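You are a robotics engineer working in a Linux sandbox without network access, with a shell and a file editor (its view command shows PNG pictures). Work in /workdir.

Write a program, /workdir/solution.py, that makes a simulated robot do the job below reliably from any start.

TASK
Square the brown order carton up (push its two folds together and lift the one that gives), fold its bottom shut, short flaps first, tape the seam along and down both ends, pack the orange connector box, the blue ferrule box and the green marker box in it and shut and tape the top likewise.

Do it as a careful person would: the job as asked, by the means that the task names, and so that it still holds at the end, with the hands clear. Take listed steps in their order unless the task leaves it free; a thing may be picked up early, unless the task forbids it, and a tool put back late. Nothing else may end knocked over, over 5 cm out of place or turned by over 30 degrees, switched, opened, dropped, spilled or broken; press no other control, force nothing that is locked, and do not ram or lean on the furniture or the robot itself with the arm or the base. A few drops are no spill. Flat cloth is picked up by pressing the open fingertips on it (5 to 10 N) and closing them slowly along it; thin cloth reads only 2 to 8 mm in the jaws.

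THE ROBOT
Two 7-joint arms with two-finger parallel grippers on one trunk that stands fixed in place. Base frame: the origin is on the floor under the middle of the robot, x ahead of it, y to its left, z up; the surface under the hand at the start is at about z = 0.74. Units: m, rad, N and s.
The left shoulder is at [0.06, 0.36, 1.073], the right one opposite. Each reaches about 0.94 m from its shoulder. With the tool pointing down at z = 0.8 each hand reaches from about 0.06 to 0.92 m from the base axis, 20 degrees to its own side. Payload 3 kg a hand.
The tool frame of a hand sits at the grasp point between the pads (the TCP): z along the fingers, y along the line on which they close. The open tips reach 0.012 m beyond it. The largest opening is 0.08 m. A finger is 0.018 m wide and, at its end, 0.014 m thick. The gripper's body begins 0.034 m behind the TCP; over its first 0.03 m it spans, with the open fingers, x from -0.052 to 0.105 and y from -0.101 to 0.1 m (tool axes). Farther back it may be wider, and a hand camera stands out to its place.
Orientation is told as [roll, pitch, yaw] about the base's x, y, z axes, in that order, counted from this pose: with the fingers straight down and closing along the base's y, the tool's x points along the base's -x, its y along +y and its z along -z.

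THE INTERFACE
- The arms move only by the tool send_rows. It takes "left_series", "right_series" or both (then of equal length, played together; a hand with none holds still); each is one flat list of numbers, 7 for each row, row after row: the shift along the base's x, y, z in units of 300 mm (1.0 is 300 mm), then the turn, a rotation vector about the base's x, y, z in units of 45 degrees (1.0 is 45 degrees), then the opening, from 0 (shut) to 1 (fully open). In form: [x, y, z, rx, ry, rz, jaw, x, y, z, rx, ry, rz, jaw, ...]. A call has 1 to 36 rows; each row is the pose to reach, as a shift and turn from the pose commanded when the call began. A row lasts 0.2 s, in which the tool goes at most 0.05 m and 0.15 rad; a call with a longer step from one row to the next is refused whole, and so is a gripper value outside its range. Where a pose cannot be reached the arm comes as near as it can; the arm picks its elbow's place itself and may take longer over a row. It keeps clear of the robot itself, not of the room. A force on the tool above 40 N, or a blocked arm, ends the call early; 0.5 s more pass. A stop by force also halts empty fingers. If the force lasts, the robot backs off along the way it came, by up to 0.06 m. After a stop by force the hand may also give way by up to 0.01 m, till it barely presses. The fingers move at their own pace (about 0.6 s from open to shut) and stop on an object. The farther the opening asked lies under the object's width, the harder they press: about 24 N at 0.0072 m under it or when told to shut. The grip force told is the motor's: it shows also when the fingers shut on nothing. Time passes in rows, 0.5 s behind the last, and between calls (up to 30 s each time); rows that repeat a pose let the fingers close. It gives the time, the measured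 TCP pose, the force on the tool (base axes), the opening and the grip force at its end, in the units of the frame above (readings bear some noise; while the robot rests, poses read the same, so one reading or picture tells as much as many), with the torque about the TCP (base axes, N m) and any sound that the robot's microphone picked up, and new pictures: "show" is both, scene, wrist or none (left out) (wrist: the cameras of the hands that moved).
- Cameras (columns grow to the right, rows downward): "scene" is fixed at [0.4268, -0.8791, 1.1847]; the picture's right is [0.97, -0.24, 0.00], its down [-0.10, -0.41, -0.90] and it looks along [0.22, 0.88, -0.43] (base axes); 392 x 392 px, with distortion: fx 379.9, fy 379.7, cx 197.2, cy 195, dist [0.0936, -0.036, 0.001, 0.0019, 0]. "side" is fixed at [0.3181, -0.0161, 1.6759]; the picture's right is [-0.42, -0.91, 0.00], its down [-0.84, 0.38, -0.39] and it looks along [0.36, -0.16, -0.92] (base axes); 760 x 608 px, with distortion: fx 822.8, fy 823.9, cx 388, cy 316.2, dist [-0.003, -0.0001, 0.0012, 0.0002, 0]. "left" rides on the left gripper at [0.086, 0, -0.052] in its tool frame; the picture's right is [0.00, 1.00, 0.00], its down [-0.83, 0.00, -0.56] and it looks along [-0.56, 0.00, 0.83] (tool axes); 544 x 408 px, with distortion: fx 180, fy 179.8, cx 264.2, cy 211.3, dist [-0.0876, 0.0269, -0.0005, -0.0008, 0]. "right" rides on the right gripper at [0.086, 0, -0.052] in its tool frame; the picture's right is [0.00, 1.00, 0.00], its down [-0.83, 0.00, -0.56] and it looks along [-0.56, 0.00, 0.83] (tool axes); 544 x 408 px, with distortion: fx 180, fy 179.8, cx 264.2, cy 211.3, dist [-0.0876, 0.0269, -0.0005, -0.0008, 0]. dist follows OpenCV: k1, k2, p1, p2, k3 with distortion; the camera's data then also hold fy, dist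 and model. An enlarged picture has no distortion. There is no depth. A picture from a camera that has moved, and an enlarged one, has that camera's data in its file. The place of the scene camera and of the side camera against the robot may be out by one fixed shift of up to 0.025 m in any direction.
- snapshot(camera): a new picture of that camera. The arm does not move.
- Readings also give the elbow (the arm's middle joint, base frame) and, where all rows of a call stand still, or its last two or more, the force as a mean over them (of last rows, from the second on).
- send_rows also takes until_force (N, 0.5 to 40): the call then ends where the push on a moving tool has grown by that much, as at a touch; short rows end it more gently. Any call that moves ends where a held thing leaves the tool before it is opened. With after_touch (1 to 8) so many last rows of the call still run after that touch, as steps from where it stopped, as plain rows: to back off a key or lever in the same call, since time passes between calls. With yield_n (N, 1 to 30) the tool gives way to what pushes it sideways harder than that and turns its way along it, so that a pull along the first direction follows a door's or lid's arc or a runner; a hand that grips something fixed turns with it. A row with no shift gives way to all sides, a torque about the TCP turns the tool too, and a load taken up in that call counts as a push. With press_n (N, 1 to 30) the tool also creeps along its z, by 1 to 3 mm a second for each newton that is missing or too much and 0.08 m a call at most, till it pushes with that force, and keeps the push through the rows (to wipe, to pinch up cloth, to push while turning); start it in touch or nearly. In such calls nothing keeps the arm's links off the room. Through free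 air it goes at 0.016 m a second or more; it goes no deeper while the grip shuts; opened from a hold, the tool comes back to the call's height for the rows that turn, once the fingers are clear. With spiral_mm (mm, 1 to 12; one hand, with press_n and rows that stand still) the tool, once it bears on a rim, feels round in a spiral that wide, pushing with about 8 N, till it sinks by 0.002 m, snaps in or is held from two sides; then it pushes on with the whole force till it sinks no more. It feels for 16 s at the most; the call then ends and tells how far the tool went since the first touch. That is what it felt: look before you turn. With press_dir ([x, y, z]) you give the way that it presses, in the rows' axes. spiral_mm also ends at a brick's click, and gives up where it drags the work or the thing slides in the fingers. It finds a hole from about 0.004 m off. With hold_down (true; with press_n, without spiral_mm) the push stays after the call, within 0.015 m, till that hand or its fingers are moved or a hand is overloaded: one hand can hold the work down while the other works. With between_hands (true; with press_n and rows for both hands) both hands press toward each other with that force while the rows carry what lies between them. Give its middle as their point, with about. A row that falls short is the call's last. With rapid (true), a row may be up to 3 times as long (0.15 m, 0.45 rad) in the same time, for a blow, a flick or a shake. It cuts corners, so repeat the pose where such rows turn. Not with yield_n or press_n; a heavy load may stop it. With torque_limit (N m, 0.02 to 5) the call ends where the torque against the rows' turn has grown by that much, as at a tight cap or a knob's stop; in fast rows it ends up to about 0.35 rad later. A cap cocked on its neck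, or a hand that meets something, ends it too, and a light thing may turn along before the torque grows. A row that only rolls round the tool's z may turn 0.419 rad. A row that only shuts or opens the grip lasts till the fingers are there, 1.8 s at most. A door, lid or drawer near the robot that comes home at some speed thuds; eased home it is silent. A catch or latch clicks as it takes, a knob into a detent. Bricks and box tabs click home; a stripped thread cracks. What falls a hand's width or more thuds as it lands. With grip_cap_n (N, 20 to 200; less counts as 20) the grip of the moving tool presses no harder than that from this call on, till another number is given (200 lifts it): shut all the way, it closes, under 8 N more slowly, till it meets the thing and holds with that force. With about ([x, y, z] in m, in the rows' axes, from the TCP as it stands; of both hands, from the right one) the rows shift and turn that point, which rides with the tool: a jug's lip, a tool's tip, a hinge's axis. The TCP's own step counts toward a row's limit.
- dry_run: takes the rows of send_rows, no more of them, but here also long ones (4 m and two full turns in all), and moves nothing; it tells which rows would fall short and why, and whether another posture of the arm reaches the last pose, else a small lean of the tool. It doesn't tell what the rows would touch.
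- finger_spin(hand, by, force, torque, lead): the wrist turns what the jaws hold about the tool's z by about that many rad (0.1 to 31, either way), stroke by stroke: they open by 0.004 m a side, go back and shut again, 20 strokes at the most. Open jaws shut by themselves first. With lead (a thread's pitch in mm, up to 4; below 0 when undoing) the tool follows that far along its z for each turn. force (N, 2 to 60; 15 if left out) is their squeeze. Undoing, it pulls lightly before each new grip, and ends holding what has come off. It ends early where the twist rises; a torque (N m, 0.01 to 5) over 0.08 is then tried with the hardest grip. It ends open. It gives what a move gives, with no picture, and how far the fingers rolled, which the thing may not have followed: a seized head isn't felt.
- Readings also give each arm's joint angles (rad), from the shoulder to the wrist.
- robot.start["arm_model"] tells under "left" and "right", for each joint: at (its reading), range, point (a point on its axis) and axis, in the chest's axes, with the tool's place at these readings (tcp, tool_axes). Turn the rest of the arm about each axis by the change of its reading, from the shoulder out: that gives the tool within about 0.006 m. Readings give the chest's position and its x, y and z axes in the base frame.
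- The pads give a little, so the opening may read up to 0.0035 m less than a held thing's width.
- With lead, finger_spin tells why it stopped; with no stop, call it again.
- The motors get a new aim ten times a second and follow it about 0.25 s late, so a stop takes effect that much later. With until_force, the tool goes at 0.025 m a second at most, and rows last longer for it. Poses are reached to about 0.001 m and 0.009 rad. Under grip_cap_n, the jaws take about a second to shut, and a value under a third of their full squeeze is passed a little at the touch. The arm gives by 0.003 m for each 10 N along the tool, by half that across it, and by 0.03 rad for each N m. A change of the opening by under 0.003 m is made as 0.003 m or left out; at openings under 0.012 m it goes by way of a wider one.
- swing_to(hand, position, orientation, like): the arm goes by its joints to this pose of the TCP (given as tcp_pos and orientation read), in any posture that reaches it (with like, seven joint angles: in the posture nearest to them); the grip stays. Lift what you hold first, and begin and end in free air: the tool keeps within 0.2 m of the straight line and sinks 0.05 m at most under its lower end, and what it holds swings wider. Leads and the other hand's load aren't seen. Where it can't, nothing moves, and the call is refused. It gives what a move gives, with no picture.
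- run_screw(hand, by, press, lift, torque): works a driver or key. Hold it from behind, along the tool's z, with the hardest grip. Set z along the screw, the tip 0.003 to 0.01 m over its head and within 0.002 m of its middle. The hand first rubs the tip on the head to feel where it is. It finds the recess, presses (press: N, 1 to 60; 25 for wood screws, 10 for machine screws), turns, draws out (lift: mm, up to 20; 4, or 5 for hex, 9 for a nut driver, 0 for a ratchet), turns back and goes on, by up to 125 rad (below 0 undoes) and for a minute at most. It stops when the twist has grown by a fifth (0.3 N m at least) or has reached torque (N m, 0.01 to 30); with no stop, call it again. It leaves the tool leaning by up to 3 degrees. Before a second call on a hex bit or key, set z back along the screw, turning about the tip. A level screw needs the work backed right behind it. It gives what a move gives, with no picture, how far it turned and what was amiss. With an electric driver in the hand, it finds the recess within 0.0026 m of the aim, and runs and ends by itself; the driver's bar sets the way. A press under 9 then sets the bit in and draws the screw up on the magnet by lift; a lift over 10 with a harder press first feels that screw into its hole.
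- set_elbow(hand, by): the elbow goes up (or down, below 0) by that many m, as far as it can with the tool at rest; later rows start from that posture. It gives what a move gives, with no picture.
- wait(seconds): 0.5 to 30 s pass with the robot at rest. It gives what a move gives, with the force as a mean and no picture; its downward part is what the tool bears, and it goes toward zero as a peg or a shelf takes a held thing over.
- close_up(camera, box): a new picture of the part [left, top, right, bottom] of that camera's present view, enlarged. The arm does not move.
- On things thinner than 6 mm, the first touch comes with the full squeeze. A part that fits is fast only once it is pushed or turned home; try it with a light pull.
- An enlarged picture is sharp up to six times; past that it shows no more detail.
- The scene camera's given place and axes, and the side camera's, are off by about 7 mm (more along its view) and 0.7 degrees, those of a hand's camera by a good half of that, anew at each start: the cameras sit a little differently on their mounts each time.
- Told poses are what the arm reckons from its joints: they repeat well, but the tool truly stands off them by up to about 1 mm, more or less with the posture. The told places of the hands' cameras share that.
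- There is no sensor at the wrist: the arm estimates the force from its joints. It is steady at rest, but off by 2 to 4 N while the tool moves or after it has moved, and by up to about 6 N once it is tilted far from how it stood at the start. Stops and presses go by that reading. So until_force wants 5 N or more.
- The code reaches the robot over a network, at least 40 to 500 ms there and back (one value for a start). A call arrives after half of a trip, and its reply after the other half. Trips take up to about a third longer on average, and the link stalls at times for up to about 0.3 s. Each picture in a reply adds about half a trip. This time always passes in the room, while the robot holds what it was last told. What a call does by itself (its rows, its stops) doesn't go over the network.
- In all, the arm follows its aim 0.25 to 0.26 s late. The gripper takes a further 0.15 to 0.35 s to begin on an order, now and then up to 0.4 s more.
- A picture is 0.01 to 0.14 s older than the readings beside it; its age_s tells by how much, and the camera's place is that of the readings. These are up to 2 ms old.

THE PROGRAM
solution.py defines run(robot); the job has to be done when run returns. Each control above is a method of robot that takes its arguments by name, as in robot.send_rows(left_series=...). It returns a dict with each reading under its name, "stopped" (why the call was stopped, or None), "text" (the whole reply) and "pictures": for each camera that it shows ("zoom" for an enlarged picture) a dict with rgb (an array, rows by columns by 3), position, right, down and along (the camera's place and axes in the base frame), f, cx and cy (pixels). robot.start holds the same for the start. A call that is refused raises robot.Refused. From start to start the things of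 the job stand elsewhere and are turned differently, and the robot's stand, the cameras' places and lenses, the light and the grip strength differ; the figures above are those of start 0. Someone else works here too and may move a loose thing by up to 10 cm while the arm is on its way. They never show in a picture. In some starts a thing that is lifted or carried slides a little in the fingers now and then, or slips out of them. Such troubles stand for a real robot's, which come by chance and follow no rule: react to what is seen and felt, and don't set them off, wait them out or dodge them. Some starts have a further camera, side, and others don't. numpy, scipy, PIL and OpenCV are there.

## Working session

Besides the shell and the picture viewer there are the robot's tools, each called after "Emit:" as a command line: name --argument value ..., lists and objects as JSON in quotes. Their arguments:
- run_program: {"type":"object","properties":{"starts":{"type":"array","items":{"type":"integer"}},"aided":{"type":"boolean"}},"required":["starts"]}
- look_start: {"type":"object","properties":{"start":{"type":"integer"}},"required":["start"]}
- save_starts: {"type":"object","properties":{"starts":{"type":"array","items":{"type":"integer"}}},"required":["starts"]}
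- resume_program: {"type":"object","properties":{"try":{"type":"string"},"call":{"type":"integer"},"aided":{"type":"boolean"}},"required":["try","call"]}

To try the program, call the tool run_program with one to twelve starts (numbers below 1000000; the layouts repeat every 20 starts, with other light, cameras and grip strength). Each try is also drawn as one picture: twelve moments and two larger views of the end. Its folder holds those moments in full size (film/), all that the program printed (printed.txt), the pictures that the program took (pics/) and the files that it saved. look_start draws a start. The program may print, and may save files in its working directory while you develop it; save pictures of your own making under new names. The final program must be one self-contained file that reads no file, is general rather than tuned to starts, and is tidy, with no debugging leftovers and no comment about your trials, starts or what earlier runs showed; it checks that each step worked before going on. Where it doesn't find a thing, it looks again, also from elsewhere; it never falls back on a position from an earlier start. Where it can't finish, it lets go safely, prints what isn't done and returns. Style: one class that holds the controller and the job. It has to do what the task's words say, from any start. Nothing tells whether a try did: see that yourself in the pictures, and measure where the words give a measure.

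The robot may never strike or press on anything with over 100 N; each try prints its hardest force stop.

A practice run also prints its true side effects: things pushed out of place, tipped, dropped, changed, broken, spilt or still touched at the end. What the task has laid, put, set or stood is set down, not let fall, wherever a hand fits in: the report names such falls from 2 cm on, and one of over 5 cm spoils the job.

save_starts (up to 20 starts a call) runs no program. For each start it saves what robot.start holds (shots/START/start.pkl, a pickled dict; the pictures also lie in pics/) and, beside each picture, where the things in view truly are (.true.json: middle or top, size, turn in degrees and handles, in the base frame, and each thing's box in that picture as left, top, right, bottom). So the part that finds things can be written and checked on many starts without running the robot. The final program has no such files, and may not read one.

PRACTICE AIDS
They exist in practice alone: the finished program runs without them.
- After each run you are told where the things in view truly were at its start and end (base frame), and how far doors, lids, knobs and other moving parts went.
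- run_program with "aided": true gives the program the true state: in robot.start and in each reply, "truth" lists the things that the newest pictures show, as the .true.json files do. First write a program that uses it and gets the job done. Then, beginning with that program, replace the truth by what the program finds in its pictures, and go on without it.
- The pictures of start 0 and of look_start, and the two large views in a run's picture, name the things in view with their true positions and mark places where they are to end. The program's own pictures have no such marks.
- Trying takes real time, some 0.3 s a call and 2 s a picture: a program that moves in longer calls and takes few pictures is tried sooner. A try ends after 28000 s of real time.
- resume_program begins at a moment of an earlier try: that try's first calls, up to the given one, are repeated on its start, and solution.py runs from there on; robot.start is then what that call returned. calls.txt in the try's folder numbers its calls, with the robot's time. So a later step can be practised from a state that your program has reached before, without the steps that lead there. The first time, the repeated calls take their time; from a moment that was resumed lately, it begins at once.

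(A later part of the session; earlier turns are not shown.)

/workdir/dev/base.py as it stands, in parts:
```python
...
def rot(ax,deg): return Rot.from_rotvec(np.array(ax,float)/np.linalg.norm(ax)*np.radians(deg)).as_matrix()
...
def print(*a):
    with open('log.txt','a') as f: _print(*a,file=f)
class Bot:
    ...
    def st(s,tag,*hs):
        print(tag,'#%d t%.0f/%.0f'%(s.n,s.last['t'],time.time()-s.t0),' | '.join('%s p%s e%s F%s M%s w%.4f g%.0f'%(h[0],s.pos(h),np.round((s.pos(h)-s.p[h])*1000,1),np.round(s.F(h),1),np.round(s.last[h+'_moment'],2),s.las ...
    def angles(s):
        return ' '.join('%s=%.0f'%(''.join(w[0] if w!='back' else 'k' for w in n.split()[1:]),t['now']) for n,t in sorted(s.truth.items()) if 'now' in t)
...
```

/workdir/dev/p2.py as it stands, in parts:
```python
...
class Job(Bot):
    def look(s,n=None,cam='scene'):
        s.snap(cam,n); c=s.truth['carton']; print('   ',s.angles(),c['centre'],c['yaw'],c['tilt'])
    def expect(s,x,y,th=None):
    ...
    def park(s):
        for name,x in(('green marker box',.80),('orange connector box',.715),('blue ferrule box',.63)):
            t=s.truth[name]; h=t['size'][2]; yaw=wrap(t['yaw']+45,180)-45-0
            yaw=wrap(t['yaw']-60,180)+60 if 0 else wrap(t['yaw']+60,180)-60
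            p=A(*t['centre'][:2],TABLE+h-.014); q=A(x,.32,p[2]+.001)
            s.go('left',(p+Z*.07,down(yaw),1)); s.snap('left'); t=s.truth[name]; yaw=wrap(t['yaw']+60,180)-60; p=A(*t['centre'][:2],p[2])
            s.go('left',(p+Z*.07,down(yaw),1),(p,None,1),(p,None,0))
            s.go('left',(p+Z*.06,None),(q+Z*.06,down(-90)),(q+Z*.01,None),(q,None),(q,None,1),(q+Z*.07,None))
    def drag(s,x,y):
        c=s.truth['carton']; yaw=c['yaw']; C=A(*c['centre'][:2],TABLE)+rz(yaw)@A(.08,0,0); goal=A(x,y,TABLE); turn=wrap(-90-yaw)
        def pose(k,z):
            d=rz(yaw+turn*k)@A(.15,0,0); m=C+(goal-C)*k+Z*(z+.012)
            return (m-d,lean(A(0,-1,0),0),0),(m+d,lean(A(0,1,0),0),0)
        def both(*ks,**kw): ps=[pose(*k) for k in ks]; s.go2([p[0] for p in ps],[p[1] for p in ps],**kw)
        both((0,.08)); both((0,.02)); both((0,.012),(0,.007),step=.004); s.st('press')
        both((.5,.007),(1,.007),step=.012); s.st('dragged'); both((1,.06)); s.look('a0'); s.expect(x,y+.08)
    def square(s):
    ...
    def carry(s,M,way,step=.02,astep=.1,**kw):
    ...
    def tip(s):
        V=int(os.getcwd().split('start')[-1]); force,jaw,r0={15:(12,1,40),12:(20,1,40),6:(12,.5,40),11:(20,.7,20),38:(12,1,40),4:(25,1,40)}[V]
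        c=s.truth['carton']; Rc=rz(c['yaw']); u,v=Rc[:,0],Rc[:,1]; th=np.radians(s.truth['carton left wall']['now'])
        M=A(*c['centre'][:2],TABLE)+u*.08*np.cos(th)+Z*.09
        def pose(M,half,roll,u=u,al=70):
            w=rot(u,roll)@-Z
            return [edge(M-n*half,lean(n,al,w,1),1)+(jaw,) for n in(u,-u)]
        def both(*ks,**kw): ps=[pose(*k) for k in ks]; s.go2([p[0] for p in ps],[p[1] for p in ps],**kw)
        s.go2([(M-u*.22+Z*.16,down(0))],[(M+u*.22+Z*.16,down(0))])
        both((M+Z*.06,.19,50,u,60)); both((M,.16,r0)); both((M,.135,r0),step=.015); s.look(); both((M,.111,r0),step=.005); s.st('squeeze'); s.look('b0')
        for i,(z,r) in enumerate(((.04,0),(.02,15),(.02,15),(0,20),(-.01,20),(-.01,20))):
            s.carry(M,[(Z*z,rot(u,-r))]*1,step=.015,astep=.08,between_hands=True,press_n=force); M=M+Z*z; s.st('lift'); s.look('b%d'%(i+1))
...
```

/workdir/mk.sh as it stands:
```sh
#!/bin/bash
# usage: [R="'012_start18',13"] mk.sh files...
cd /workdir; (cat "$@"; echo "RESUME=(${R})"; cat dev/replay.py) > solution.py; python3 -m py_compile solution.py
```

Emit:
run_program --starts '[15,12,6,11,38,4]' --aided true

```text
start 15: the program ran to its end; ended at 84 s after 48 calls; force stops 0; side effects: oc carton left top is still touched; oc carton back top is still touched; oc carton right top is still touched; picture: runs/022_start15/film.png
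truly, at the start (base frame, m): brown order carton middle [0.52, -0.05, 0.742], turned -90.0 degrees; orange connector box middle [0.411, 0.201, 0.76], turned 65.0 degrees; brown order carton inside top [0.475, -0.05, 0.823], turned -90.0 degrees; blue ferrule box middle [0.586, 0.218, 0.758], turned 89.0 degrees; green marker box middle [0.705, 0.113, 0.756], turned 21.0 degrees; brown order carton back wall middle [0.52, -0.21, 0.751], turned to 178.0 degrees (shut 90.0, open 0.0); brown order carton back top flap middle [0.611, -0.21, 0.751], turned to 0.0 degrees (shut 90.0, open 0.0); brown order carton right wall middle [0.52, -0.24, 0.745], turned to 2.0 degrees (shut 90.0, open 0.0); brown order carton right top flap middle [0.608, -0.24, 0.745], turned to -0.0 degrees (shut 90.0, open 0.0); brown order carton back bottom flap middle [0.429, -0.21, 0.751], turned to 0.0 degrees (shut 90.0, open 0.0); brown order carton left wall middle [0.52, -0.02, 0.748], turned to 2.0 degrees (shut 90.0, open 0.0); brown order carton front top flap middle [0.611, -0.05, 0.742], turned to 0.0 degrees (shut 90.0, open 0.0); brown order carton left top flap middle [0.607, -0.02, 0.748], turned to 0.0 degrees (shut 90.0, open 0.0); brown order carton right bottom flap middle [0.433, -0.24, 0.745], turned to -0.0 degrees (shut 90.0, open 0.0); brown order carton front bottom flap middle [0.429, -0.05, 0.742], turned to 0.0 degrees (shut 90.0, open 0.0); brown order carton left bottom flap middle [0.433, -0.02, 0.748], turned to 0.0 degrees (shut 90.0, open 0.0)
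truly, at the end (base frame, m): brown order carton middle [0.428, 0.149, 0.81], turned -106.0 degrees; orange connector box middle [0.719, 0.32, 0.76], turned 90.0 degrees; brown order carton inside top [0.401, 0.209, 0.875], turned -106.0 degrees; blue ferrule box middle [0.63, 0.32, 0.758], turned 90.0 degrees; green marker box middle [0.8, 0.319, 0.756], turned -90.0 degrees; brown order carton right top flap middle [0.47, -0.02, 0.926], turned to -1.2 degrees (shut 90.0, open 0.0); brown order carton back top flap middle [0.482, 0.005, 0.912], turned to 1.7 degrees (shut 90.0, open 0.0); brown order carton front top flap middle [0.515, 0.122, 0.808], turned to -0.0 degrees (shut 90.0, open 0.0); brown order carton right wall middle [0.387, 0.006, 0.929], turned to 2.0 degrees (shut 90.0, open 0.0); brown order carton back wall middle [0.395, 0.033, 0.915], turned to 178.0 degrees (shut 90.0, open 0.0); brown order carton left top flap middle [0.519, 0.149, 0.794], turned to 0.4 degrees (shut 90.0, open 0.0); brown order carton left wall middle [0.436, 0.175, 0.797], turned to 2.0 degrees (shut 90.0, open 0.0); brown order carton back bottom flap middle [0.307, 0.06, 0.917], turned to 0.0 degrees (shut 90.0, open 0.0); brown order carton front bottom flap middle [0.341, 0.176, 0.812], turned to 0.4 degrees (shut 90.0, open 0.0); brown order carton right bottom flap middle [0.303, 0.032, 0.931], turned to 0.0 degrees (shut 90.0, open 0.0); brown order carton left bottom flap middle [0.352, 0.201, 0.799], turned to -0.0 degrees (shut 90.0, open 0.0)
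truly, parts that move: brown order carton back wall turns from 90 (shut) to 0 (open) degrees: 178 at the start, 50.2 to 178 on the way, 178 at the end; brown order carton back top flap turns from 90 (shut) to 0 (open) degrees: 0 at the start, 0 to 1.7 on the way, 1.7 at the end; brown order carton right wall turns from 90 (shut) to 0 (open) degrees: 2 at the start, 2 to 129.8 on the way, 2 at the end; brown order carton right top flap turns from 90 (shut) to 0 (open) degrees: -0 at the start, -1.2 to 0.8 on the way, -1.2 at the end; brown order carton back bottom flap turns from 90 (shut) to 0 (open) degrees: 0 at the start, 0 to 0 on the way, 0 at the end; brown order carton left wall turns from 90 (shut) to 0 (open) degrees: 2 at the start, 2 to 129.8 on the way, 2 at the end; brown order carton front top flap turns from 90 (shut) to 0 (open) degrees: 0 at the start, 0 to 1.1 on the way, -0 at the end; brown order carton left top flap turns from 90 (shut) to 0 (open) degrees: 0 at the start, 0 to 0.4 on the way, 0.4 at the end

start 12: the program ran to its end; ended at 83 s after 48 calls; force stops 1, the hardest at 40 N; side effects: oc carton back bottom is still touched; oc carton right bottom is still touched; picture: runs/022_start12/film.png
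truly, at the start (base frame, m): brown order carton middle [0.53, -0.122, 0.742], turned -87.0 degrees; orange connector box middle [0.429, 0.093, 0.76], turned -53.0 degrees; brown order carton inside top [0.485, -0.124, 0.823], turned -87.0 degrees; blue ferrule box middle [0.574, 0.065, 0.758], turned -179.0 degrees; green marker box middle [0.735, 0.05, 0.756], turned -55.0 degrees; brown order carton back wall middle [0.537, -0.282, 0.751], turned to 178.0 degrees (shut 90.0, open 0.0); brown order carton right wall middle [0.538, -0.312, 0.745], turned to 2.0 degrees (shut 90.0, open 0.0); brown order carton back bottom flap middle [0.446, -0.286, 0.751], turned to 0.0 degrees (shut 90.0, open 0.0); brown order carton right bottom flap middle [0.451, -0.316, 0.745], turned to -0.0 degrees (shut 90.0, open 0.0); brown order carton back top flap middle [0.628, -0.278, 0.751], turned to 0.0 degrees (shut 90.0, open 0.0); blue tape gun middle [0.562, -0.501, 0.769], turned 18.0 degrees; brown order carton front bottom flap middle [0.439, -0.126, 0.742], turned to 0.0 degrees (shut 90.0, open 0.0); brown order carton left wall middle [0.528, -0.092, 0.748], turned to 2.0 degrees (shut 90.0, open 0.0); brown order carton front top flap middle [0.621, -0.118, 0.742], turned to 0.0 degrees (shut 90.0, open 0.0); brown order carton left bottom flap middle [0.441, -0.096, 0.748], turned to 0.0 degrees (shut 90.0, open 0.0); brown order carton left top flap middle [0.616, -0.088, 0.748], turned to 0.0 degrees (shut 90.0, open 0.0)
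truly, at the end (base frame, m): brown order carton middle [0.399, 0.157, 0.844], turned -60.0 degrees; orange connector box middle [0.718, 0.32, 0.76], turned -90.0 degrees; brown order carton inside top [0.42, 0.18, 0.932], turned -60.0 degrees; blue ferrule box middle [0.63, 0.321, 0.758], turned 90.0 degrees; green marker box middle [0.801, 0.321, 0.756], turned -90.0 degrees; brown order carton right wall middle [0.5, -0.001, 0.872], turned to 7.9 degrees (shut 90.0, open 0.0); brown order carton right bottom flap middle [0.446, -0.024, 0.936], turned to 1.3 degrees (shut 90.0, open 0.0); brown order carton back wall middle [0.494, 0.032, 0.879], turned to 172.1 degrees (shut 90.0, open 0.0); brown order carton back bottom flap middle [0.437, 0.007, 0.946], turned to -1.0 degrees (shut 90.0, open 0.0); brown order carton back top flap middle [0.551, 0.057, 0.812], turned to -0.4 degrees (shut 90.0, open 0.0); brown order carton right top flap middle [0.555, 0.023, 0.808], turned to -0.3 degrees (shut 90.0, open 0.0); brown order carton front bottom flap middle [0.342, 0.133, 0.911], turned to 0.6 degrees (shut 90.0, open 0.0); brown order carton left wall middle [0.393, 0.19, 0.851], turned to 7.9 degrees (shut 90.0, open 0.0); brown order carton front top flap middle [0.458, 0.184, 0.78], turned to 4.1 degrees (shut 90.0, open 0.0); brown order carton left bottom flap middle [0.338, 0.167, 0.915], turned to -0.6 degrees (shut 90.0, open 0.0); brown order carton left top flap middle [0.449, 0.216, 0.789], turned to -3.3 degrees (shut 90.0, open 0.0)
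truly, parts that move: brown order carton back wall turns from 90 (shut) to 0 (open) degrees: 178 at the start, 50.5 to 178 on the way, 172.1 at the end; brown order carton right wall turns from 90 (shut) to 0 (open) degrees: 2 at the start, 2 to 129.5 on the way, 7.9 at the end; brown order carton back bottom flap turns from 90 (shut) to 0 (open) degrees: 0 at the start, -1.5 to 0 on the way, -1 at the end; brown order carton right bottom flap turns from 90 (shut) to 0 (open) degrees: -0 at the start, -0 to 1.8 on the way, 1.3 at the end; brown order carton back top flap turns from 90 (shut) to 0 (open) degrees: 0 at the start, -6.1 to 0.1 on the way, -0.4 at the end; brown order carton front bottom flap turns from 90 (shut) to 0 (open) degrees: 0 at the start, 0 to 0.6 on the way, 0.6 at the end; brown order carton left wall turns from 90 (shut) to 0 (open) degrees: 2 at the start, 2 to 129.5 on the way, 7.9 at the end; brown order carton front top flap turns from 90 (shut) to 0 (open) degrees: 0 at the start, 0 to 10.3 on the way, 4.1 at the end

start 6: the program ran to its end; ended at 80 s after 48 calls; force stops 0; side effects: oc carton back top is still touched; oc carton right is still touched; picture: runs/022_start6/film.png
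truly, at the start (base frame, m): brown order carton middle [0.505, -0.017, 0.742], turned -87.0 degrees; orange connector box middle [0.522, 0.329, 0.76], turned -110.0 degrees; brown order carton inside top [0.461, -0.019, 0.823], turned -87.0 degrees; blue ferrule box middle [0.697, 0.145, 0.758], turned -54.0 degrees; green marker box middle [0.494, 0.196, 0.756], turned -126.0 degrees; brown order carton back top flap middle [0.604, -0.172, 0.751], turned to 0.0 degrees (shut 90.0, open 0.0); brown order carton back wall middle [0.513, -0.176, 0.751], turned to 178.0 degrees (shut 90.0, open 0.0); blue tape gun middle [0.585, -0.375, 0.769], turned 28.0 degrees; carton leaflet middle [0.925, -0.11, 0.873], turned -93.0 degrees; brown order carton front top flap middle [0.596, -0.012, 0.742], turned to 0.0 degrees (shut 90.0, open 0.0); brown order carton left top flap middle [0.591, 0.018, 0.748], turned to 0.0 degrees (shut 90.0, open 0.0); brown order carton left wall middle [0.504, 0.014, 0.748], turned to 2.0 degrees (shut 90.0, open 0.0); brown order carton back bottom flap middle [0.422, -0.181, 0.751], turned to 0.0 degrees (shut 90.0, open 0.0); brown order carton left bottom flap middle [0.416, 0.009, 0.748], turned to 0.0 degrees (shut 90.0, open 0.0); brown order carton front bottom flap middle [0.414, -0.021, 0.742], turned to 0.0 degrees (shut 90.0, open 0.0)
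truly, at the end (base frame, m): brown order carton middle [0.413, 0.143, 0.824], turned -91.0 degrees; orange connector box middle [0.719, 0.32, 0.76], turned -90.0 degrees; brown order carton inside top [0.393, 0.191, 0.901], turned -91.0 degrees; blue ferrule box middle [0.63, 0.321, 0.758], turned -90.0 degrees; green marker box middle [0.8, 0.32, 0.756], turned -90.0 degrees; brown order carton right top flap middle [0.496, -0.029, 0.909], turned to -2.0 degrees (shut 90.0, open 0.0); brown order carton back top flap middle [0.504, 0.004, 0.903], turned to 2.8 degrees (shut 90.0, open 0.0); brown order carton right wall middle [0.413, -0.014, 0.93], turned to 7.5 degrees (shut 90.0, open 0.0); brown order carton front top flap middle [0.501, 0.13, 0.804], turned to 2.9 degrees (shut 90.0, open 0.0); brown order carton back wall middle [0.417, 0.019, 0.926], turned to 172.5 degrees (shut 90.0, open 0.0); brown order carton left wall middle [0.418, 0.177, 0.819], turned to 7.5 degrees (shut 90.0, open 0.0); brown order carton left top flap middle [0.502, 0.164, 0.8], turned to -2.2 degrees (shut 90.0, open 0.0); brown order carton front bottom flap middle [0.326, 0.158, 0.845], turned to 0.6 degrees (shut 90.0, open 0.0); brown order carton right bottom flap middle [0.329, 0.0, 0.95], turned to 0.0 degrees (shut 90.0, open 0.0); brown order carton left bottom flap middle [0.334, 0.191, 0.84], turned to 0.0 degrees (shut 90.0, open 0.0); brown order carton back bottom flap middle [0.33, 0.034, 0.947], turned to 0.2 degrees (shut 90.0, open 0.0)
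truly, parts that move: brown order carton back top flap turns from 90 (shut) to 0 (open) degrees: 0 at the start, 0 to 2.8 on the way, 2.8 at the end; brown order carton back wall turns from 90 (shut) to 0 (open) degrees: 178 at the start, 50.4 to 178 on the way, 172.5 at the end; brown order carton front top flap turns from 90 (shut) to 0 (open) degrees: 0 at the start, 0 to 2.9 on the way, 2.9 at the end; brown order carton left top flap turns from 90 (shut) to 0 (open) degrees: 0 at the start, -2.2 to 0.2 on the way, -2.2 at the end; brown order carton left wall turns from 90 (shut) to 0 (open) degrees: 2 at the start, 2 to 129.6 on the way, 7.5 at the end; brown order carton back bottom flap turns from 90 (shut) to 0 (open) degrees: 0 at the start, 0 to 0.2 on the way, 0.2 at the end; brown order carton left bottom flap turns from 90 (shut) to 0 (open) degrees: 0 at the start, 0 to 0 on the way, 0 at the end; brown order carton front bottom flap turns from 90 (shut) to 0 (open) degrees: 0 at the start, 0 to 1.3 on the way, 0.6 at the end

start 11: the program ran to its end; ended at 89 s after 48 calls; force stops 0; side effects: none; picture: runs/022_start11/film.png
truly, at the start (base frame, m): brown order carton middle [0.415, -0.168, 0.742], turned -93.0 degrees; orange connector box middle [0.448, 0.033, 0.76], turned 50.0 degrees; brown order carton inside top [0.371, -0.165, 0.823], turned -93.0 degrees; blue ferrule box middle [0.587, 0.016, 0.758], turned -14.0 degrees; green marker box middle [0.337, 0.065, 0.756], turned -82.0 degrees; brown order carton back top flap middle [0.498, -0.332, 0.751], turned to 0.0 degrees (shut 90.0, open 0.0); brown order carton back wall middle [0.407, -0.327, 0.751], turned to 178.0 degrees (shut 90.0, open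 0.0); brown order carton front top flap middle [0.507, -0.172, 0.742], turned to 0.0 degrees (shut 90.0, open 0.0); brown order carton left top flap middle [0.504, -0.142, 0.748], turned to 0.0 degrees (shut 90.0, open 0.0); brown order carton back bottom flap middle [0.316, -0.322, 0.751], turned to 0.0 degrees (shut 90.0, open 0.0); brown order carton left wall middle [0.417, -0.138, 0.748], turned to 2.0 degrees (shut 90.0, open 0.0); blue tape gun middle [0.612, -0.598, 0.769], turned 36.0 degrees; brown order carton left bottom flap middle [0.33, -0.133, 0.748], turned to 0.0 degrees (shut 90.0, open 0.0); brown order carton front bottom flap middle [0.324, -0.163, 0.742], turned to 0.0 degrees (shut 90.0, open 0.0)
truly, at the end (base frame, m): orange connector box middle [0.72, 0.32, 0.76], turned 90.0 degrees; brown order carton inside top [0.43, 0.089, 0.823], turned -91.0 degrees; blue ferrule box middle [0.63, 0.321, 0.758], turned -90.0 degrees; green marker box middle [0.799, 0.319, 0.756], turned -90.0 degrees; brown order carton right bottom flap middle [0.383, -0.1, 0.745], turned to -0.0 degrees (shut 90.0, open 0.0); brown order carton right wall middle [0.47, -0.102, 0.745], turned to 2.0 degrees (shut 90.0, open 0.0); brown order carton back bottom flap middle [0.38, -0.07, 0.751], turned to 0.4 degrees (shut 90.0, open 0.0); brown order carton back wall middle [0.471, -0.072, 0.751], turned to 178.0 degrees (shut 90.0, open 0.0); brown order carton right top flap middle [0.558, -0.104, 0.745], turned to 0.0 degrees (shut 90.0, open 0.0); brown order carton back top flap middle [0.562, -0.074, 0.751], turned to 0.0 degrees (shut 90.0, open 0.0); brown order carton front bottom flap middle [0.383, 0.09, 0.742], turned to 0.1 degrees (shut 90.0, open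 0.0); brown order carton left bottom flap middle [0.388, 0.12, 0.748], turned to 0.0 degrees (shut 90.0, open 0.0); brown order carton left wall middle [0.475, 0.118, 0.748], turned to 2.0 degrees (shut 90.0, open 0.0); brown order carton front top flap middle [0.566, 0.086, 0.742], turned to 0.0 degrees (shut 90.0, open 0.0); brown order carton left top flap middle [0.563, 0.116, 0.748], turned to 0.0 degrees (shut 90.0, open 0.0); blue tape gun middle [0.612, -0.598, 0.769], turned 36.0 degrees
truly, parts that move: brown order carton back top flap turns from 90 (shut) to 0 (open) degrees: 0 at the start, 0 to 0 on the way, 0 at the end; brown order carton back wall turns from 90 (shut) to 0 (open) degrees: 178 at the start, 178 to 178 on the way, 178 at the end; brown order carton front top flap turns from 90 (shut) to 0 (open) degrees: 0 at the start, 0 to 0 on the way, 0 at the end; brown order carton left top flap turns from 90 (shut) to 0 (open) degrees: 0 at the start, 0 to 0 on the way, 0 at the end; brown order carton back bottom flap turns from 90 (shut) to 0 (open) degrees: 0 at the start, 0 to 0.5 on the way, 0.4 at the end; brown order carton left wall turns from 90 (shut) to 0 (open) degrees: 2 at the start, 2 to 2 on the way, 2 at the end; brown order carton left bottom flap turns from 90 (shut) to 0 (open) degrees: 0 at the start, 0 to 0 on the way, 0 at the end; brown order carton front bottom flap turns from 90 (shut) to 0 (open) degrees: 0 at the start, 0 to 0.1 on the way, 0.1 at the end

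start 38: the program ran to its end; ended at 83 s after 48 calls; force stops 0; side effects: oc carton right is still touched; oc carton back top is still touched; picture: runs/022_start38/film.png
truly, at the start (base frame, m): brown order carton middle [0.549, -0.192, 0.742], turned -91.0 degrees; orange connector box middle [0.489, 0.146, 0.76], turned 115.0 degrees; brown order carton inside top [0.504, -0.191, 0.823], turned -91.0 degrees; blue ferrule box middle [0.344, 0.098, 0.758], turned -116.0 degrees; green marker box middle [0.592, 0.098, 0.756], turned -107.0 degrees; brown order carton back wall middle [0.546, -0.352, 0.751], turned to 178.0 degrees (shut 90.0, open 0.0); brown order carton back top flap middle [0.637, -0.354, 0.751], turned to 0.0 degrees (shut 90.0, open 0.0); brown order carton back bottom flap middle [0.454, -0.35, 0.751], turned to 0.0 degrees (shut 90.0, open 0.0); brown order carton front top flap middle [0.64, -0.194, 0.742], turned to 0.0 degrees (shut 90.0, open 0.0); brown order carton left wall middle [0.55, -0.162, 0.748], turned to 2.0 degrees (shut 90.0, open 0.0); brown order carton left top flap middle [0.637, -0.164, 0.748], turned to 0.0 degrees (shut 90.0, open 0.0); brown order carton front bottom flap middle [0.458, -0.19, 0.742], turned to 0.0 degrees (shut 90.0, open 0.0); brown order carton left bottom flap middle [0.462, -0.16, 0.748], turned to 0.0 degrees (shut 90.0, open 0.0); carton leaflet middle [0.851, -0.245, 0.873], turned -109.0 degrees; blue tape gun middle [0.535, -0.606, 0.769], turned 18.0 degrees
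truly, at the end (base frame, m): brown order carton middle [0.437, 0.155, 0.806], turned -100.0 degrees; orange connector box middle [0.718, 0.319, 0.76], turned 90.0 degrees; brown order carton inside top [0.407, 0.208, 0.876], turned -100.0 degrees; blue ferrule box middle [0.63, 0.32, 0.758], turned -90.0 degrees; green marker box middle [0.8, 0.32, 0.756], turned -90.0 degrees; brown order carton right top flap middle [0.495, -0.018, 0.909], turned to -1.6 degrees (shut 90.0, open 0.0); brown order carton back top flap middle [0.505, 0.009, 0.897], turned to 2.0 degrees (shut 90.0, open 0.0); brown order carton right wall middle [0.41, 0.001, 0.914], turned to 2.0 degrees (shut 90.0, open 0.0); brown order carton back wall middle [0.416, 0.029, 0.903], turned to 178.0 degrees (shut 90.0, open 0.0); brown order carton front top flap middle [0.527, 0.136, 0.802], turned to 2.2 degrees (shut 90.0, open 0.0); brown order carton left wall middle [0.443, 0.183, 0.794], turned to 2.0 degrees (shut 90.0, open 0.0); brown order carton left top flap middle [0.528, 0.165, 0.791], turned to -1.8 degrees (shut 90.0, open 0.0); brown order carton back bottom flap middle [0.326, 0.049, 0.908], turned to 0.0 degrees (shut 90.0, open 0.0); brown order carton right bottom flap middle [0.325, 0.02, 0.919], turned to 0.0 degrees (shut 90.0, open 0.0); brown order carton front bottom flap middle [0.348, 0.174, 0.81], turned to 0.1 degrees (shut 90.0, open 0.0); brown order carton left bottom flap middle [0.357, 0.201, 0.799], turned to 0.0 degrees (shut 90.0, open 0.0)
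truly, parts that move: brown order carton back wall turns from 90 (shut) to 0 (open) degrees: 178 at the start, 50.4 to 178 on the way, 178 at the end; brown order carton back top flap turns from 90 (shut) to 0 (open) degrees: 0 at the start, 0 to 2 on the way, 2 at the end; brown order carton back bottom flap turns from 90 (shut) to 0 (open) degrees: 0 at the start, 0 to 0 on the way, 0 at the end; brown order carton front top flap turns from 90 (shut) to 0 (open) degrees: 0 at the start, 0 to 2.2 on the way, 2.2 at the end; brown order carton left wall turns from 90 (shut) to 0 (open) degrees: 2 at the start, 2 to 129.6 on the way, 2 at the end; brown order carton left top flap turns from 90 (shut) to 0 (open) degrees: 0 at the start, -1.8 to 0 on the way, -1.8 at the end; brown order carton front bottom flap turns from 90 (shut) to 0 (open) degrees: 0 at the start, 0 to 0.1 on the way, 0.1 at the end; brown order carton left bottom flap turns from 90 (shut) to 0 (open) degrees: 0 at the start, 0 to 0 on the way, 0 at the end

start 4: the program ran to its end; ended at 26 s after 13 calls; force stops 0; side effects: blue ferrule box was let fall 3 cm into its place; picture: runs/022_start4/film.png
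truly, at the start (base frame, m): brown order carton middle [0.61, -0.179, 0.742], turned -79.0 degrees; orange connector box middle [0.464, 0.026, 0.76], turned 154.0 degrees; brown order carton inside top [0.567, -0.188, 0.823], turned -79.0 degrees; blue ferrule box middle [0.75, 0.095, 0.758], turned 93.0 degrees; green marker box middle [0.61, 0.067, 0.756], turned -43.0 degrees; brown order carton back bottom flap middle [0.552, -0.353, 0.751], turned to 0.0 degrees (shut 90.0, open 0.0); brown order carton right bottom flap middle [0.561, -0.382, 0.745], turned to -0.0 degrees (shut 90.0, open 0.0); brown order carton back wall middle [0.641, -0.336, 0.751], turned to 178.0 degrees (shut 90.0, open 0.0); brown order carton front bottom flap middle [0.521, -0.197, 0.742], turned to 0.0 degrees (shut 90.0, open 0.0); blue tape gun middle [0.593, -0.562, 0.769], turned 22.0 degrees; brown order carton left bottom flap middle [0.519, -0.166, 0.748], turned to 0.0 degrees (shut 90.0, open 0.0); brown order carton back top flap middle [0.731, -0.318, 0.751], turned to 0.0 degrees (shut 90.0, open 0.0); brown order carton right top flap middle [0.733, -0.348, 0.745], turned to -0.0 degrees (shut 90.0, open 0.0); brown order carton left wall middle [0.605, -0.149, 0.748], turned to 2.0 degrees (shut 90.0, open 0.0); brown order carton front top flap middle [0.7, -0.161, 0.742], turned to 0.0 degrees (shut 90.0, open 0.0); brown order carton left top flap middle [0.69, -0.132, 0.748], turned to 0.0 degrees (shut 90.0, open 0.0)
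truly, at the end (base frame, m): brown order carton middle [0.61, -0.179, 0.742], turned -79.0 degrees; orange connector box middle [0.715, 0.321, 0.76], turned 90.0 degrees; brown order carton inside top [0.567, -0.188, 0.823], turned -79.0 degrees; blue ferrule box middle [0.746, 0.103, 0.758], turned 91.0 degrees; green marker box middle [0.8, 0.321, 0.756], turned -90.0 degrees; brown order carton back bottom flap middle [0.552, -0.353, 0.751], turned to 0.0 degrees (shut 90.0, open 0.0); brown order carton right bottom flap middle [0.561, -0.382, 0.745], turned to -0.0 degrees (shut 90.0, open 0.0); brown order carton back wall middle [0.641, -0.336, 0.751], turned to 178.0 degrees (shut 90.0, open 0.0); brown order carton left top flap middle [0.69, -0.132, 0.748], turned to 0.0 degrees (shut 90.0, open 0.0); brown order carton front top flap middle [0.7, -0.161, 0.742], turned to 0.0 degrees (shut 90.0, open 0.0); brown order carton front bottom flap middle [0.521, -0.197, 0.742], turned to 0.0 degrees (shut 90.0, open 0.0); brown order carton left wall middle [0.605, -0.149, 0.748], turned to 2.0 degrees (shut 90.0, open 0.0); blue tape gun middle [0.593, -0.562, 0.769], turned 22.0 degrees; brown order carton left bottom flap middle [0.519, -0.166, 0.748], turned to 0.0 degrees (shut 90.0, open 0.0); brown order carton back top flap middle [0.731, -0.318, 0.751], turned to 0.0 degrees (shut 90.0, open 0.0); brown order carton right top flap middle [0.733, -0.348, 0.745], turned to -0.0 degrees (shut 90.0, open 0.0)
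truly, parts that move: brown order carton back bottom flap turns from 90 (shut) to 0 (open) degrees: 0 at the start, 0 to 0 on the way, 0 at the end; brown order carton right bottom flap turns from 90 (shut) to 0 (open) degrees: -0 at the start, -0 to -0 on the way, -0 at the end; brown order carton back wall turns from 90 (shut) to 0 (open) degrees: 178 at the start, 178 to 178 on the way, 178 at the end; brown order carton front bottom flap turns from 90 (shut) to 0 (open) degrees: 0 at the start, 0 to 0 on the way, 0 at the end; brown order carton left bottom flap turns from 90 (shut) to 0 (open) degrees: 0 at the start, 0 to 0 on the way, 0 at the end; brown order carton back top flap turns from 90 (shut) to 0 (open) degrees: 0 at the start, 0 to 0 on the way, 0 at the end; brown order carton right top flap turns from 90 (shut) to 0 (open) degrees: -0 at the start, -0 to -0 on the way, -0 at the end; brown order carton left wall turns from 90 (shut) to 0 (open) degrees: 2 at the start, 2 to 2 on the way, 2 at the end
```

```bash
cd /workdir; for s in 15 12 6; do ./lg 200 $s | sed -n '/^124/,$p' | sed 's/kbf=.*lw/lw/; s/rbf.*rw=[0-9]*//' ; done; ./lg 200 11 | head -12;  ./lg 200 4 | tail -8;  S=12 ./vw 4 392 392 'b?.png'
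```

```text
124 #26 t57/115 l p[0.4716 0.3918 0.9081] e[-0.4  0.2 -0.1] F[ 0.4 -2.3 -1.5] M[ 0.18 -0.05 -0.05] w0.0796 g0 | r p[0.4722 0.0535 0.8828] e[0.2 0.6 1.3] F[ 0.6 -0.1  5. ] M[ 0.11  0.   -0.05] w0.0799 
    lw=130  [0.471, 0.067, 0.742] -90.0 0
    lw=67  [0.471, 0.062, 0.742] -90.0 0
    lw=67  [0.471, 0.062, 0.742] -90.0 0
squeeze #35 t73/146 l p[0.4734 0.1611 0.8282] e[-0.4  5.   1.5] F[-2.1 12.5  7.6] M[ 0.04  0.46 -0.37] w0.0792 g0 | r p[ 0.4759 -0.0992  0.828 ] e[ 2.1 -4.6  1.3] F[ 1.4 -9.   1.3] M[ 0.59 -0.11 -0.36
    lw=82  [0.472, 0.044, 0.742] -88.0 0
lift #37 t74/152 l p[0.4743 0.159  0.8652] e[0. 0. 0.] F[-2.1  9.7 -4.8] M[-0.17 -0.13 -0.02] w0.0796 g0 | r p[ 0.474  -0.0974  0.8656] e[0. 0. 0.] F[  0.1 -11.9  -2.9] M[ 0.31 -0.08 -0.22] w0.0799 g0
    lw=88  [0.472, 0.033, 0.778] -89.0 0
lift #39 t76/160 l p[0.4729 0.1537 0.8857] e[0. 0. 0.] F[-1.5  1.  -2.1] M[-0.14 -0.07 -0.06] w0.0796 g0 | r p[ 0.4719 -0.0918  0.8867] e[0. 0. 0.] F[ 0.4 -3.3 -2.2] M[ 0.24  0.02 -0.17] w0.0799 g0 
    lw=66  [0.465, 0.063, 0.76] -83.0 10
lift #41 t78/166 l p[0.4711 0.1416 0.9059] e[0. 0. 0.] F[-0.3 -0.6 -2.9] M[-0.23  0.04  0.04] w0.0796 g0 | r p[ 0.4714 -0.0814  0.9062] e[0. 0. 0.] F[ 1.1 -2.1 -3.3] M[0.26 0.11 0.  ] w0.0799 g0 
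    lw=53  [0.461, 0.077, 0.775] -86.0 17
lift #43 t80/174 l p[0.4703 0.1258 0.9054] e[0. 0. 0.] F[-0.9  0.3 -0.8] M[-0.23 -0.08  0.13] w0.0796 g0 | r p[ 0.4703 -0.0655  0.9054] e[0. 0. 0.] F[ 0.9 -2.5 -2.7] M[ 0.23  0.24 -0.09] w0.0799 g0 
    lw=39  [0.444, 0.093, 0.787] -95.0 24
lift #45 t82/181 l p[0.4686 0.1108 0.8962] e[0. 0. 0.] F[-1.5 -0.3 -1.7] M[-0.05 -0.06  0.22] w0.0796 g0 | r p[ 0.4686 -0.0502  0.8965] e[0. 0. 0.] F[-0.3 -3.8 -2.9] M[0.37 0.25 0.18] w0.0799 g0 
    lw=17  [0.431, 0.14, 0.797] -108.0 30
lift #47 t84/190 l p[0.4714 0.0987 0.8908] e[0. 0. 0.] F[ 6.1  4.  10.3] M[ 0.01 -0.8   0.45] w0.0789 g0 | r p[ 0.4661 -0.0366  0.886 ] e[0. 0. 0.] F[-4.5 -5.9 -5.6] M[ 0.79 -0.45 -0.02] w0.0799 g0 
    lw=2  [0.428, 0.149, 0.81] -106.0 38
124 #26 t58/120 l p[0.4715 0.3907 0.9086] e[ 0.5 -0.9  0.4] F[ 1.  -1.5 -1.6] M[ 0.14  0.01 -0.07] w0.0796 g0 | r p[0.4702 0.0537 0.8828] e[-0.8  0.8  1.3] F[2.5 1.8 2.9] M[-0.04  0.15 -0.2 ] w0.0796 
    lw=130  [0.47, 0.067, 0.742] -90.0 0
    lw=65  [0.47, 0.063, 0.742] -90.0 0
    lw=65  [0.47, 0.064, 0.742] -90.0 0
squeeze #35 t72/156 l p[0.4723 0.1598 0.8288] e[-0.5  5.3  2.1] F[-2.6 12.8 10.7] M[ 0.55  0.44 -0.94] w0.0793 g0 | r p[ 0.475  -0.1015  0.8278] e[ 2.2 -5.3  1.1] F[  5.8 -10.    3.6] M[ 0.28  0.08 -0
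    lw=79  [0.472, 0.046, 0.742] -88.0 0
lift #37 t74/161 l p[0.4751 0.1567 0.8656] e[0. 0. 0.] F[ 0.3 16.  -1.8] M[ 0.37  0.09 -0.16] w0.0796 g0 | r p[ 0.4738 -0.0992  0.865 ] e[0. 0. 0.] F[  3.5 -18.7   0.5] M[-0.23  0.19  0.36] w0.0796 g0
    lw=88  [0.473, 0.032, 0.778] -88.0 0
lift #39 t75/167 l p[0.471  0.1461 0.8862] e[0. 0. 0.] F[ 1.3 -2.6 -0.7] M[ 0.23 -0.05 -0.18] w0.0796 g0 | r p[ 0.4707 -0.0883  0.8851] e[0. 0. 0.] F[2.1 2.7 0.6] M[-0.46  0.32  0.14] w0.0796 g0 
    lw=60  [0.465, 0.058, 0.771] -83.0 16
lift #41 t77/173 l p[0.4701 0.1228 0.9064] e[0. 0. 0.] F[ 1.2 -3.4 -0.4] M[ 0.32 -0.1  -0.32] w0.0796 g0 | r p[ 0.4693 -0.0635  0.9058] e[0. 0. 0.] F[ 1.3 -0.1 -0.4] M[-0.24  0.32  0.05] w0.0796 g0 
    lw=38  [0.459, 0.076, 0.794] -86.0 29
lift #43 t79/179 l p[0.4685 0.0957 0.9063] e[0. 0. 0.] F[ 3.  -2.3  1.7] M[ 0.52 -0.17 -0.29] w0.0796 g0 | r p[ 0.4679 -0.037   0.9057] e[0. 0. 0.] F[ 1.3 -0.8 -0.3] M[-0.33  0.25  0.1 ] w0.0796 g1 
    lw=18  [0.454, 0.113, 0.808] -85.0 33
lift #45 t81/185 l p[0.4721 0.08   0.8989] e[0. 0. 0.] F[ 8.8 13.6  7.9] M[ 0.95 -0.7   0.24] w0.0800 g2 | r p[ 0.4688 -0.0221  0.8974] e[0. 0. 0.] F[ -2.2 -17.    4.2] M[ 0.48 -0.27 -0.5 ] w0.0796 g0
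    lw=2  [0.45, 0.139, 0.817] -79.0 36
  stop stopped in row 5 (left hand): the force on the tool passed its limit at 40 N (the readings are from after the stop); the commanded pose is now the measured one
lift #47 t82/191 l p[0.473  0.0787 0.8937] e[0. 0. 0.] F[ 2.8 -3.7  2.3] M[ 0.34 -0.13 -0.44] w0.0796 g0 | r p[ 0.4687 -0.02    0.8901] e[0. 0. 0.] F[3.3 2.  0.6] M[-0.61  0.37  0.15] w0.0793 g0 
    lw=8  [0.4, 0.157, 0.844] -60.0 47
124 #26 t55/110 l p[0.4718 0.3915 0.9083] e[ 0.8 -0.1  0.1] F[-0.8  1.9  2.2] M[-0.26 -0.1   0.13] w0.0797 g0 | r p[0.4711 0.0534 0.8829] e[0.1 0.5 1.4] F[-0.4  2.4  1. ] M[-0.02 -0.09  0.04] w0.0796 
    lw=130 rtf=-0 [0.47, 0.067, 0.742] -90.0 0
    lw=65 rbf=0 rtf=-0 [0.469, 0.062, 0.742] -90.0 0
    lw=65 rbf=0 rtf=-0 [0.469, 0.062, 0.742] -90.0 0
squeeze #35 t70/138 l p[0.4719 0.1619 0.8273] e[0.1 8.  0.6] F[-3.3 20.6  8.7] M[ 0.56  0.43 -0.19] w0.0396 g0 | r p[ 0.4743 -0.104   0.8283] e[ 2.5 -7.2  1.6] F[  3.2 -14.7   3.1] M[ 0.68 -0.33 -0.35
    lw=70  [0.47, 0.061, 0.742] -89.0 0
lift #37 t71/144 l p[0.4726 0.1567 0.8663] e[0. 0. 0.] F[0.7 8.5 1. ] M[ 0.55 -0.05  0.13] w0.0400 g0 | r p[ 0.4727 -0.0994  0.866 ] e[0. 0. 0.] F[-0.3 -9.3 -2.8] M[0.45 0.08 0.11] w0.0396 g0 
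    lw=90  [0.47, 0.03, 0.775] -89.0 1
lift #39 t73/151 l p[0.4708 0.1508 0.886 ] e[0. 0. 0.] F[0.5 1.5 2.6] M[0.39 0.06 0.27] w0.0398 g0 | r p[ 0.4713 -0.0946  0.8856] e[0. 0. 0.] F[-0.9 -3.6 -3.4] M[ 0.21 -0.13 -0.05] w0.0396 g0 
    lw=67  [0.453, 0.055, 0.761] -84.0 10
lift #41 t74/158 l p[0.4685 0.1413 0.9057] e[0. 0. 0.] F[-0.5  1.9  4.1] M[0.58 0.12 0.25] w0.0398 g0 | r p[ 0.4688 -0.0839  0.9049] e[0. 0. 0.] F[-0.3 -1.3 -3.2] M[ 0.41 -0.04  0.08] w0.0396 g0 
    lw=55  [0.443, 0.071, 0.774] -87.0 17
lift #43 t76/164 l p[0.4677 0.1288 0.9062] e[0. 0. 0.] F[0.2 0.6 5.1] M[ 0.59 -0.06  0.37] w0.0398 g0 | r p[ 0.4671 -0.0717  0.9047] e[0. 0. 0.] F[ 1.9 -1.5 -2.6] M[0.19 0.02 0.34] w0.0396 g0 
    lw=44  [0.43, 0.083, 0.785] -94.0 23
lift #45 t78/170 l p[0.4664 0.1151 0.897 ] e[0. 0. 0.] F[1.2 2.6 1.9] M[0.68 0.05 0.53] w0.0401 g2 | r p[ 0.4659 -0.0576  0.8963] e[0. 0. 0.] F[-0.1 -3.2 -1.9] M[ 0.36 -0.07  0.16] w0.0398 g0 
    lw=24  [0.427, 0.119, 0.792] -100.0 27
lift #47 t80/177 l p[0.467  0.1088 0.8872] e[0. 0. 0.] F[1.4 9.9 0. ] M[ 0.72 -0.07  0.64] w0.0407 g2 | r p[ 0.4662 -0.0509  0.8896] e[0. 0. 0.] F[-0.5 -7.4 -0.2] M[ 0.97 -0.27  0.19] w0.0396 g0 
    lw=8  [0.413, 0.143, 0.824] -91.0 34
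/workdir/runs/022_start11
press #15 t38/72 l p[ 0.4186 -0.0986  0.7628] e[-0.1 -0.5  3.8] F[-1.3  1.7  9.3] M[0.12 0.12 0.1 ] w0.0000 g34 | r p[ 0.4035 -0.3975  0.7636] e[0.5 0.2 4.6] F[ 0.6 -1.2 14.3] M[-0.03  0.26  0.07] w0.
dragged #16 t43/86 l p[0.4699 0.1478 0.7622] e[-0.1 -2.2  3.2] F[-0.2 -5.1  8.6] M[ 0.09 -0.05  0.09] w0.0000 g34 | r p[ 0.4717 -0.151   0.7642] e[ 1.7 -1.   5.2] F[ 0.3 -5.4 14.8] M[0.09 0.01 0.02] w
    kbf=0 ktf=0 kw=178 fbf=0 ftf=0 lbf=0 ltf=0 lw=2 [0.415, -0.168, 0.742] -93.0 0
sq #21 t51/101 l p[ 0.4246 -0.0502  0.7656] e[ 3.6  2.4 11.3] F[ 0.3 12.7 30.7] M[ 0.48  0.34 -0.01] w0.0797 g0 | r p[ 0.4007 -0.4409  0.759 ] e[0.  0.3 0.4] F[ 1.9 -1.1  2.3] M[ 0.13  0.21 -0.05] w0.
th45 #22 t54/108 l p[ 0.4246 -0.0507  0.7656] e[ 3.6  1.9 11.3] F[ 1.1 10.9 29.9] M[ 0.47  0.37 -0.06] w0.0797 g0 | r p[ 0.4022 -0.4035  0.8624] e[-0.5 -0.1 -0.4] F[1.3 0.  0.7] M[ 0.06  0.14 -0.21] w
88 #23 t58/116 l p[ 0.4246 -0.0443  0.7674] e[ 3.1 -0.4  8.7] F[ 2.5  1.2 24.9] M[ 0.36 -0.01 -0.18] w0.0797 g0 | r p[ 0.4092 -0.2939  0.9107] e[ 0.8 -0.4 -0.3] F[-0.2 -0.8 -0.3] M[ 0.03 -0.14 -0.09] 
    kbf=0 ktf=0 kw=178 fbf=0 ftf=0 lbf=0 ltf=0 lw=2 [0.415, -0.168, 0.742] -93.0 0
124 #26 t63/126 l p[0.4315 0.1446 0.9074] e[ 0.1  0.5 -0.8] F[ 0.1 -1.3  0.9] M[ 0.33 -0.08 -0.14] w0.0797 g0 | r p[ 0.4142 -0.1932  0.8813] e[ 0.6  0.8 -0.2] F[-0.1 -0.7  0.1] M[ 0.15 -0.01  0.  ] w0
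    kbf=0 ktf=0 kw=178 fbf=0 ftf=0 lbf=0 ltf=0 lw=2 [0.415, -0.168, 0.742] -93.0 0
    kbf=0 ktf=0 kw=178 fbf=0 ftf=0 lbf=0 ltf=0 lw=2 [0.415, -0.168, 0.742] -93.0 0
    kbf=0 ktf=0 kw=178 fbf=0 ftf=0 lbf=0 ltf=0 lw=2 [0.415, -0.168, 0.742] -93.0 0
  File "solution.py", line 69, in go
    return s.rows({h:s.interp(h,wps,step,astep)},**kw)
           ~~~~~~^^^^^^^^^^^^^^^^^^^^^^^^^^^^^^^^^^^^^
  File "solution.py", line 64, in rows
    if 'as was asked' not in r['stopped'] and s.strict: s.st('ABORT'); s.snap('scene','abort'); raise RuntimeError('stop')
                                                                                                ^^^^^^^^^^^^^^^^^^^^^^^^^^
RuntimeError: stop
```

View /workdir/v.png

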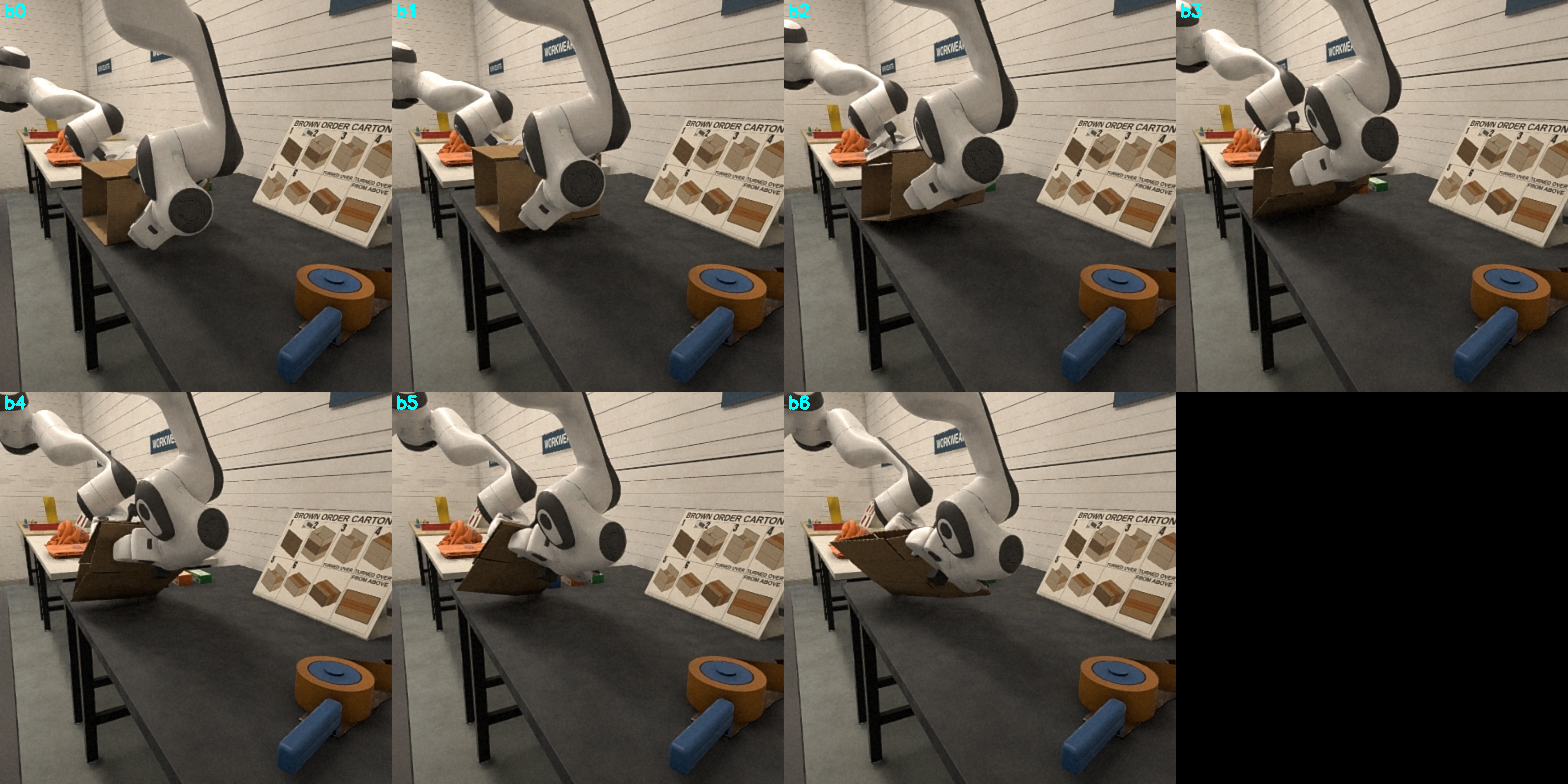

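```bash
cd /workdir; python3 - <<'E'
s=open('dev/p2.py').read()
a=s.split("        for i,(z,r) in enumerate(((.04,0)")[0]
a=a.replace("print('   ',s.angles(),c['centre'],c['yaw'],c['tilt'])","print('   ',s.angles(),c['centre'],c['yaw'],c['tilt'],[(k[7:],s.truth[k]['centre']) for k in('carton back top flap','carton back bottom flap','carton left wall','carton right wall')])")
b='''        s.carry(M,[(Z*.04,rot(u,0))],step=.015,astep=.08,between_hands=True,press_n=force); M=M+Z*.04; s.st('lift'); s.look('b1')
        for i,(z,r) in enumerate(((0,0),(.02,0),(0,1.5),(0,1.5),(0,3),(0,3),(0,6))):
            s.carry(M,[(Z*z,rot(u,-r))],step=.015,astep=.01,between_hands=True,press_n=force); M=M+Z*z; s.st('lift'); s.look('b%d'%(i+2))
def run(robot):
    b=Job(robot)
    b.park(); b.drag(.47,0); b.square(); b.tip()
'''
open('dev/p3.py','w').write(a+b)
E
R="'022_start12',38" ./mk.sh dev/base.py dev/p3.py; python dev/mock.py 12
```

```text
mock 12: calls 52, t 88 
```

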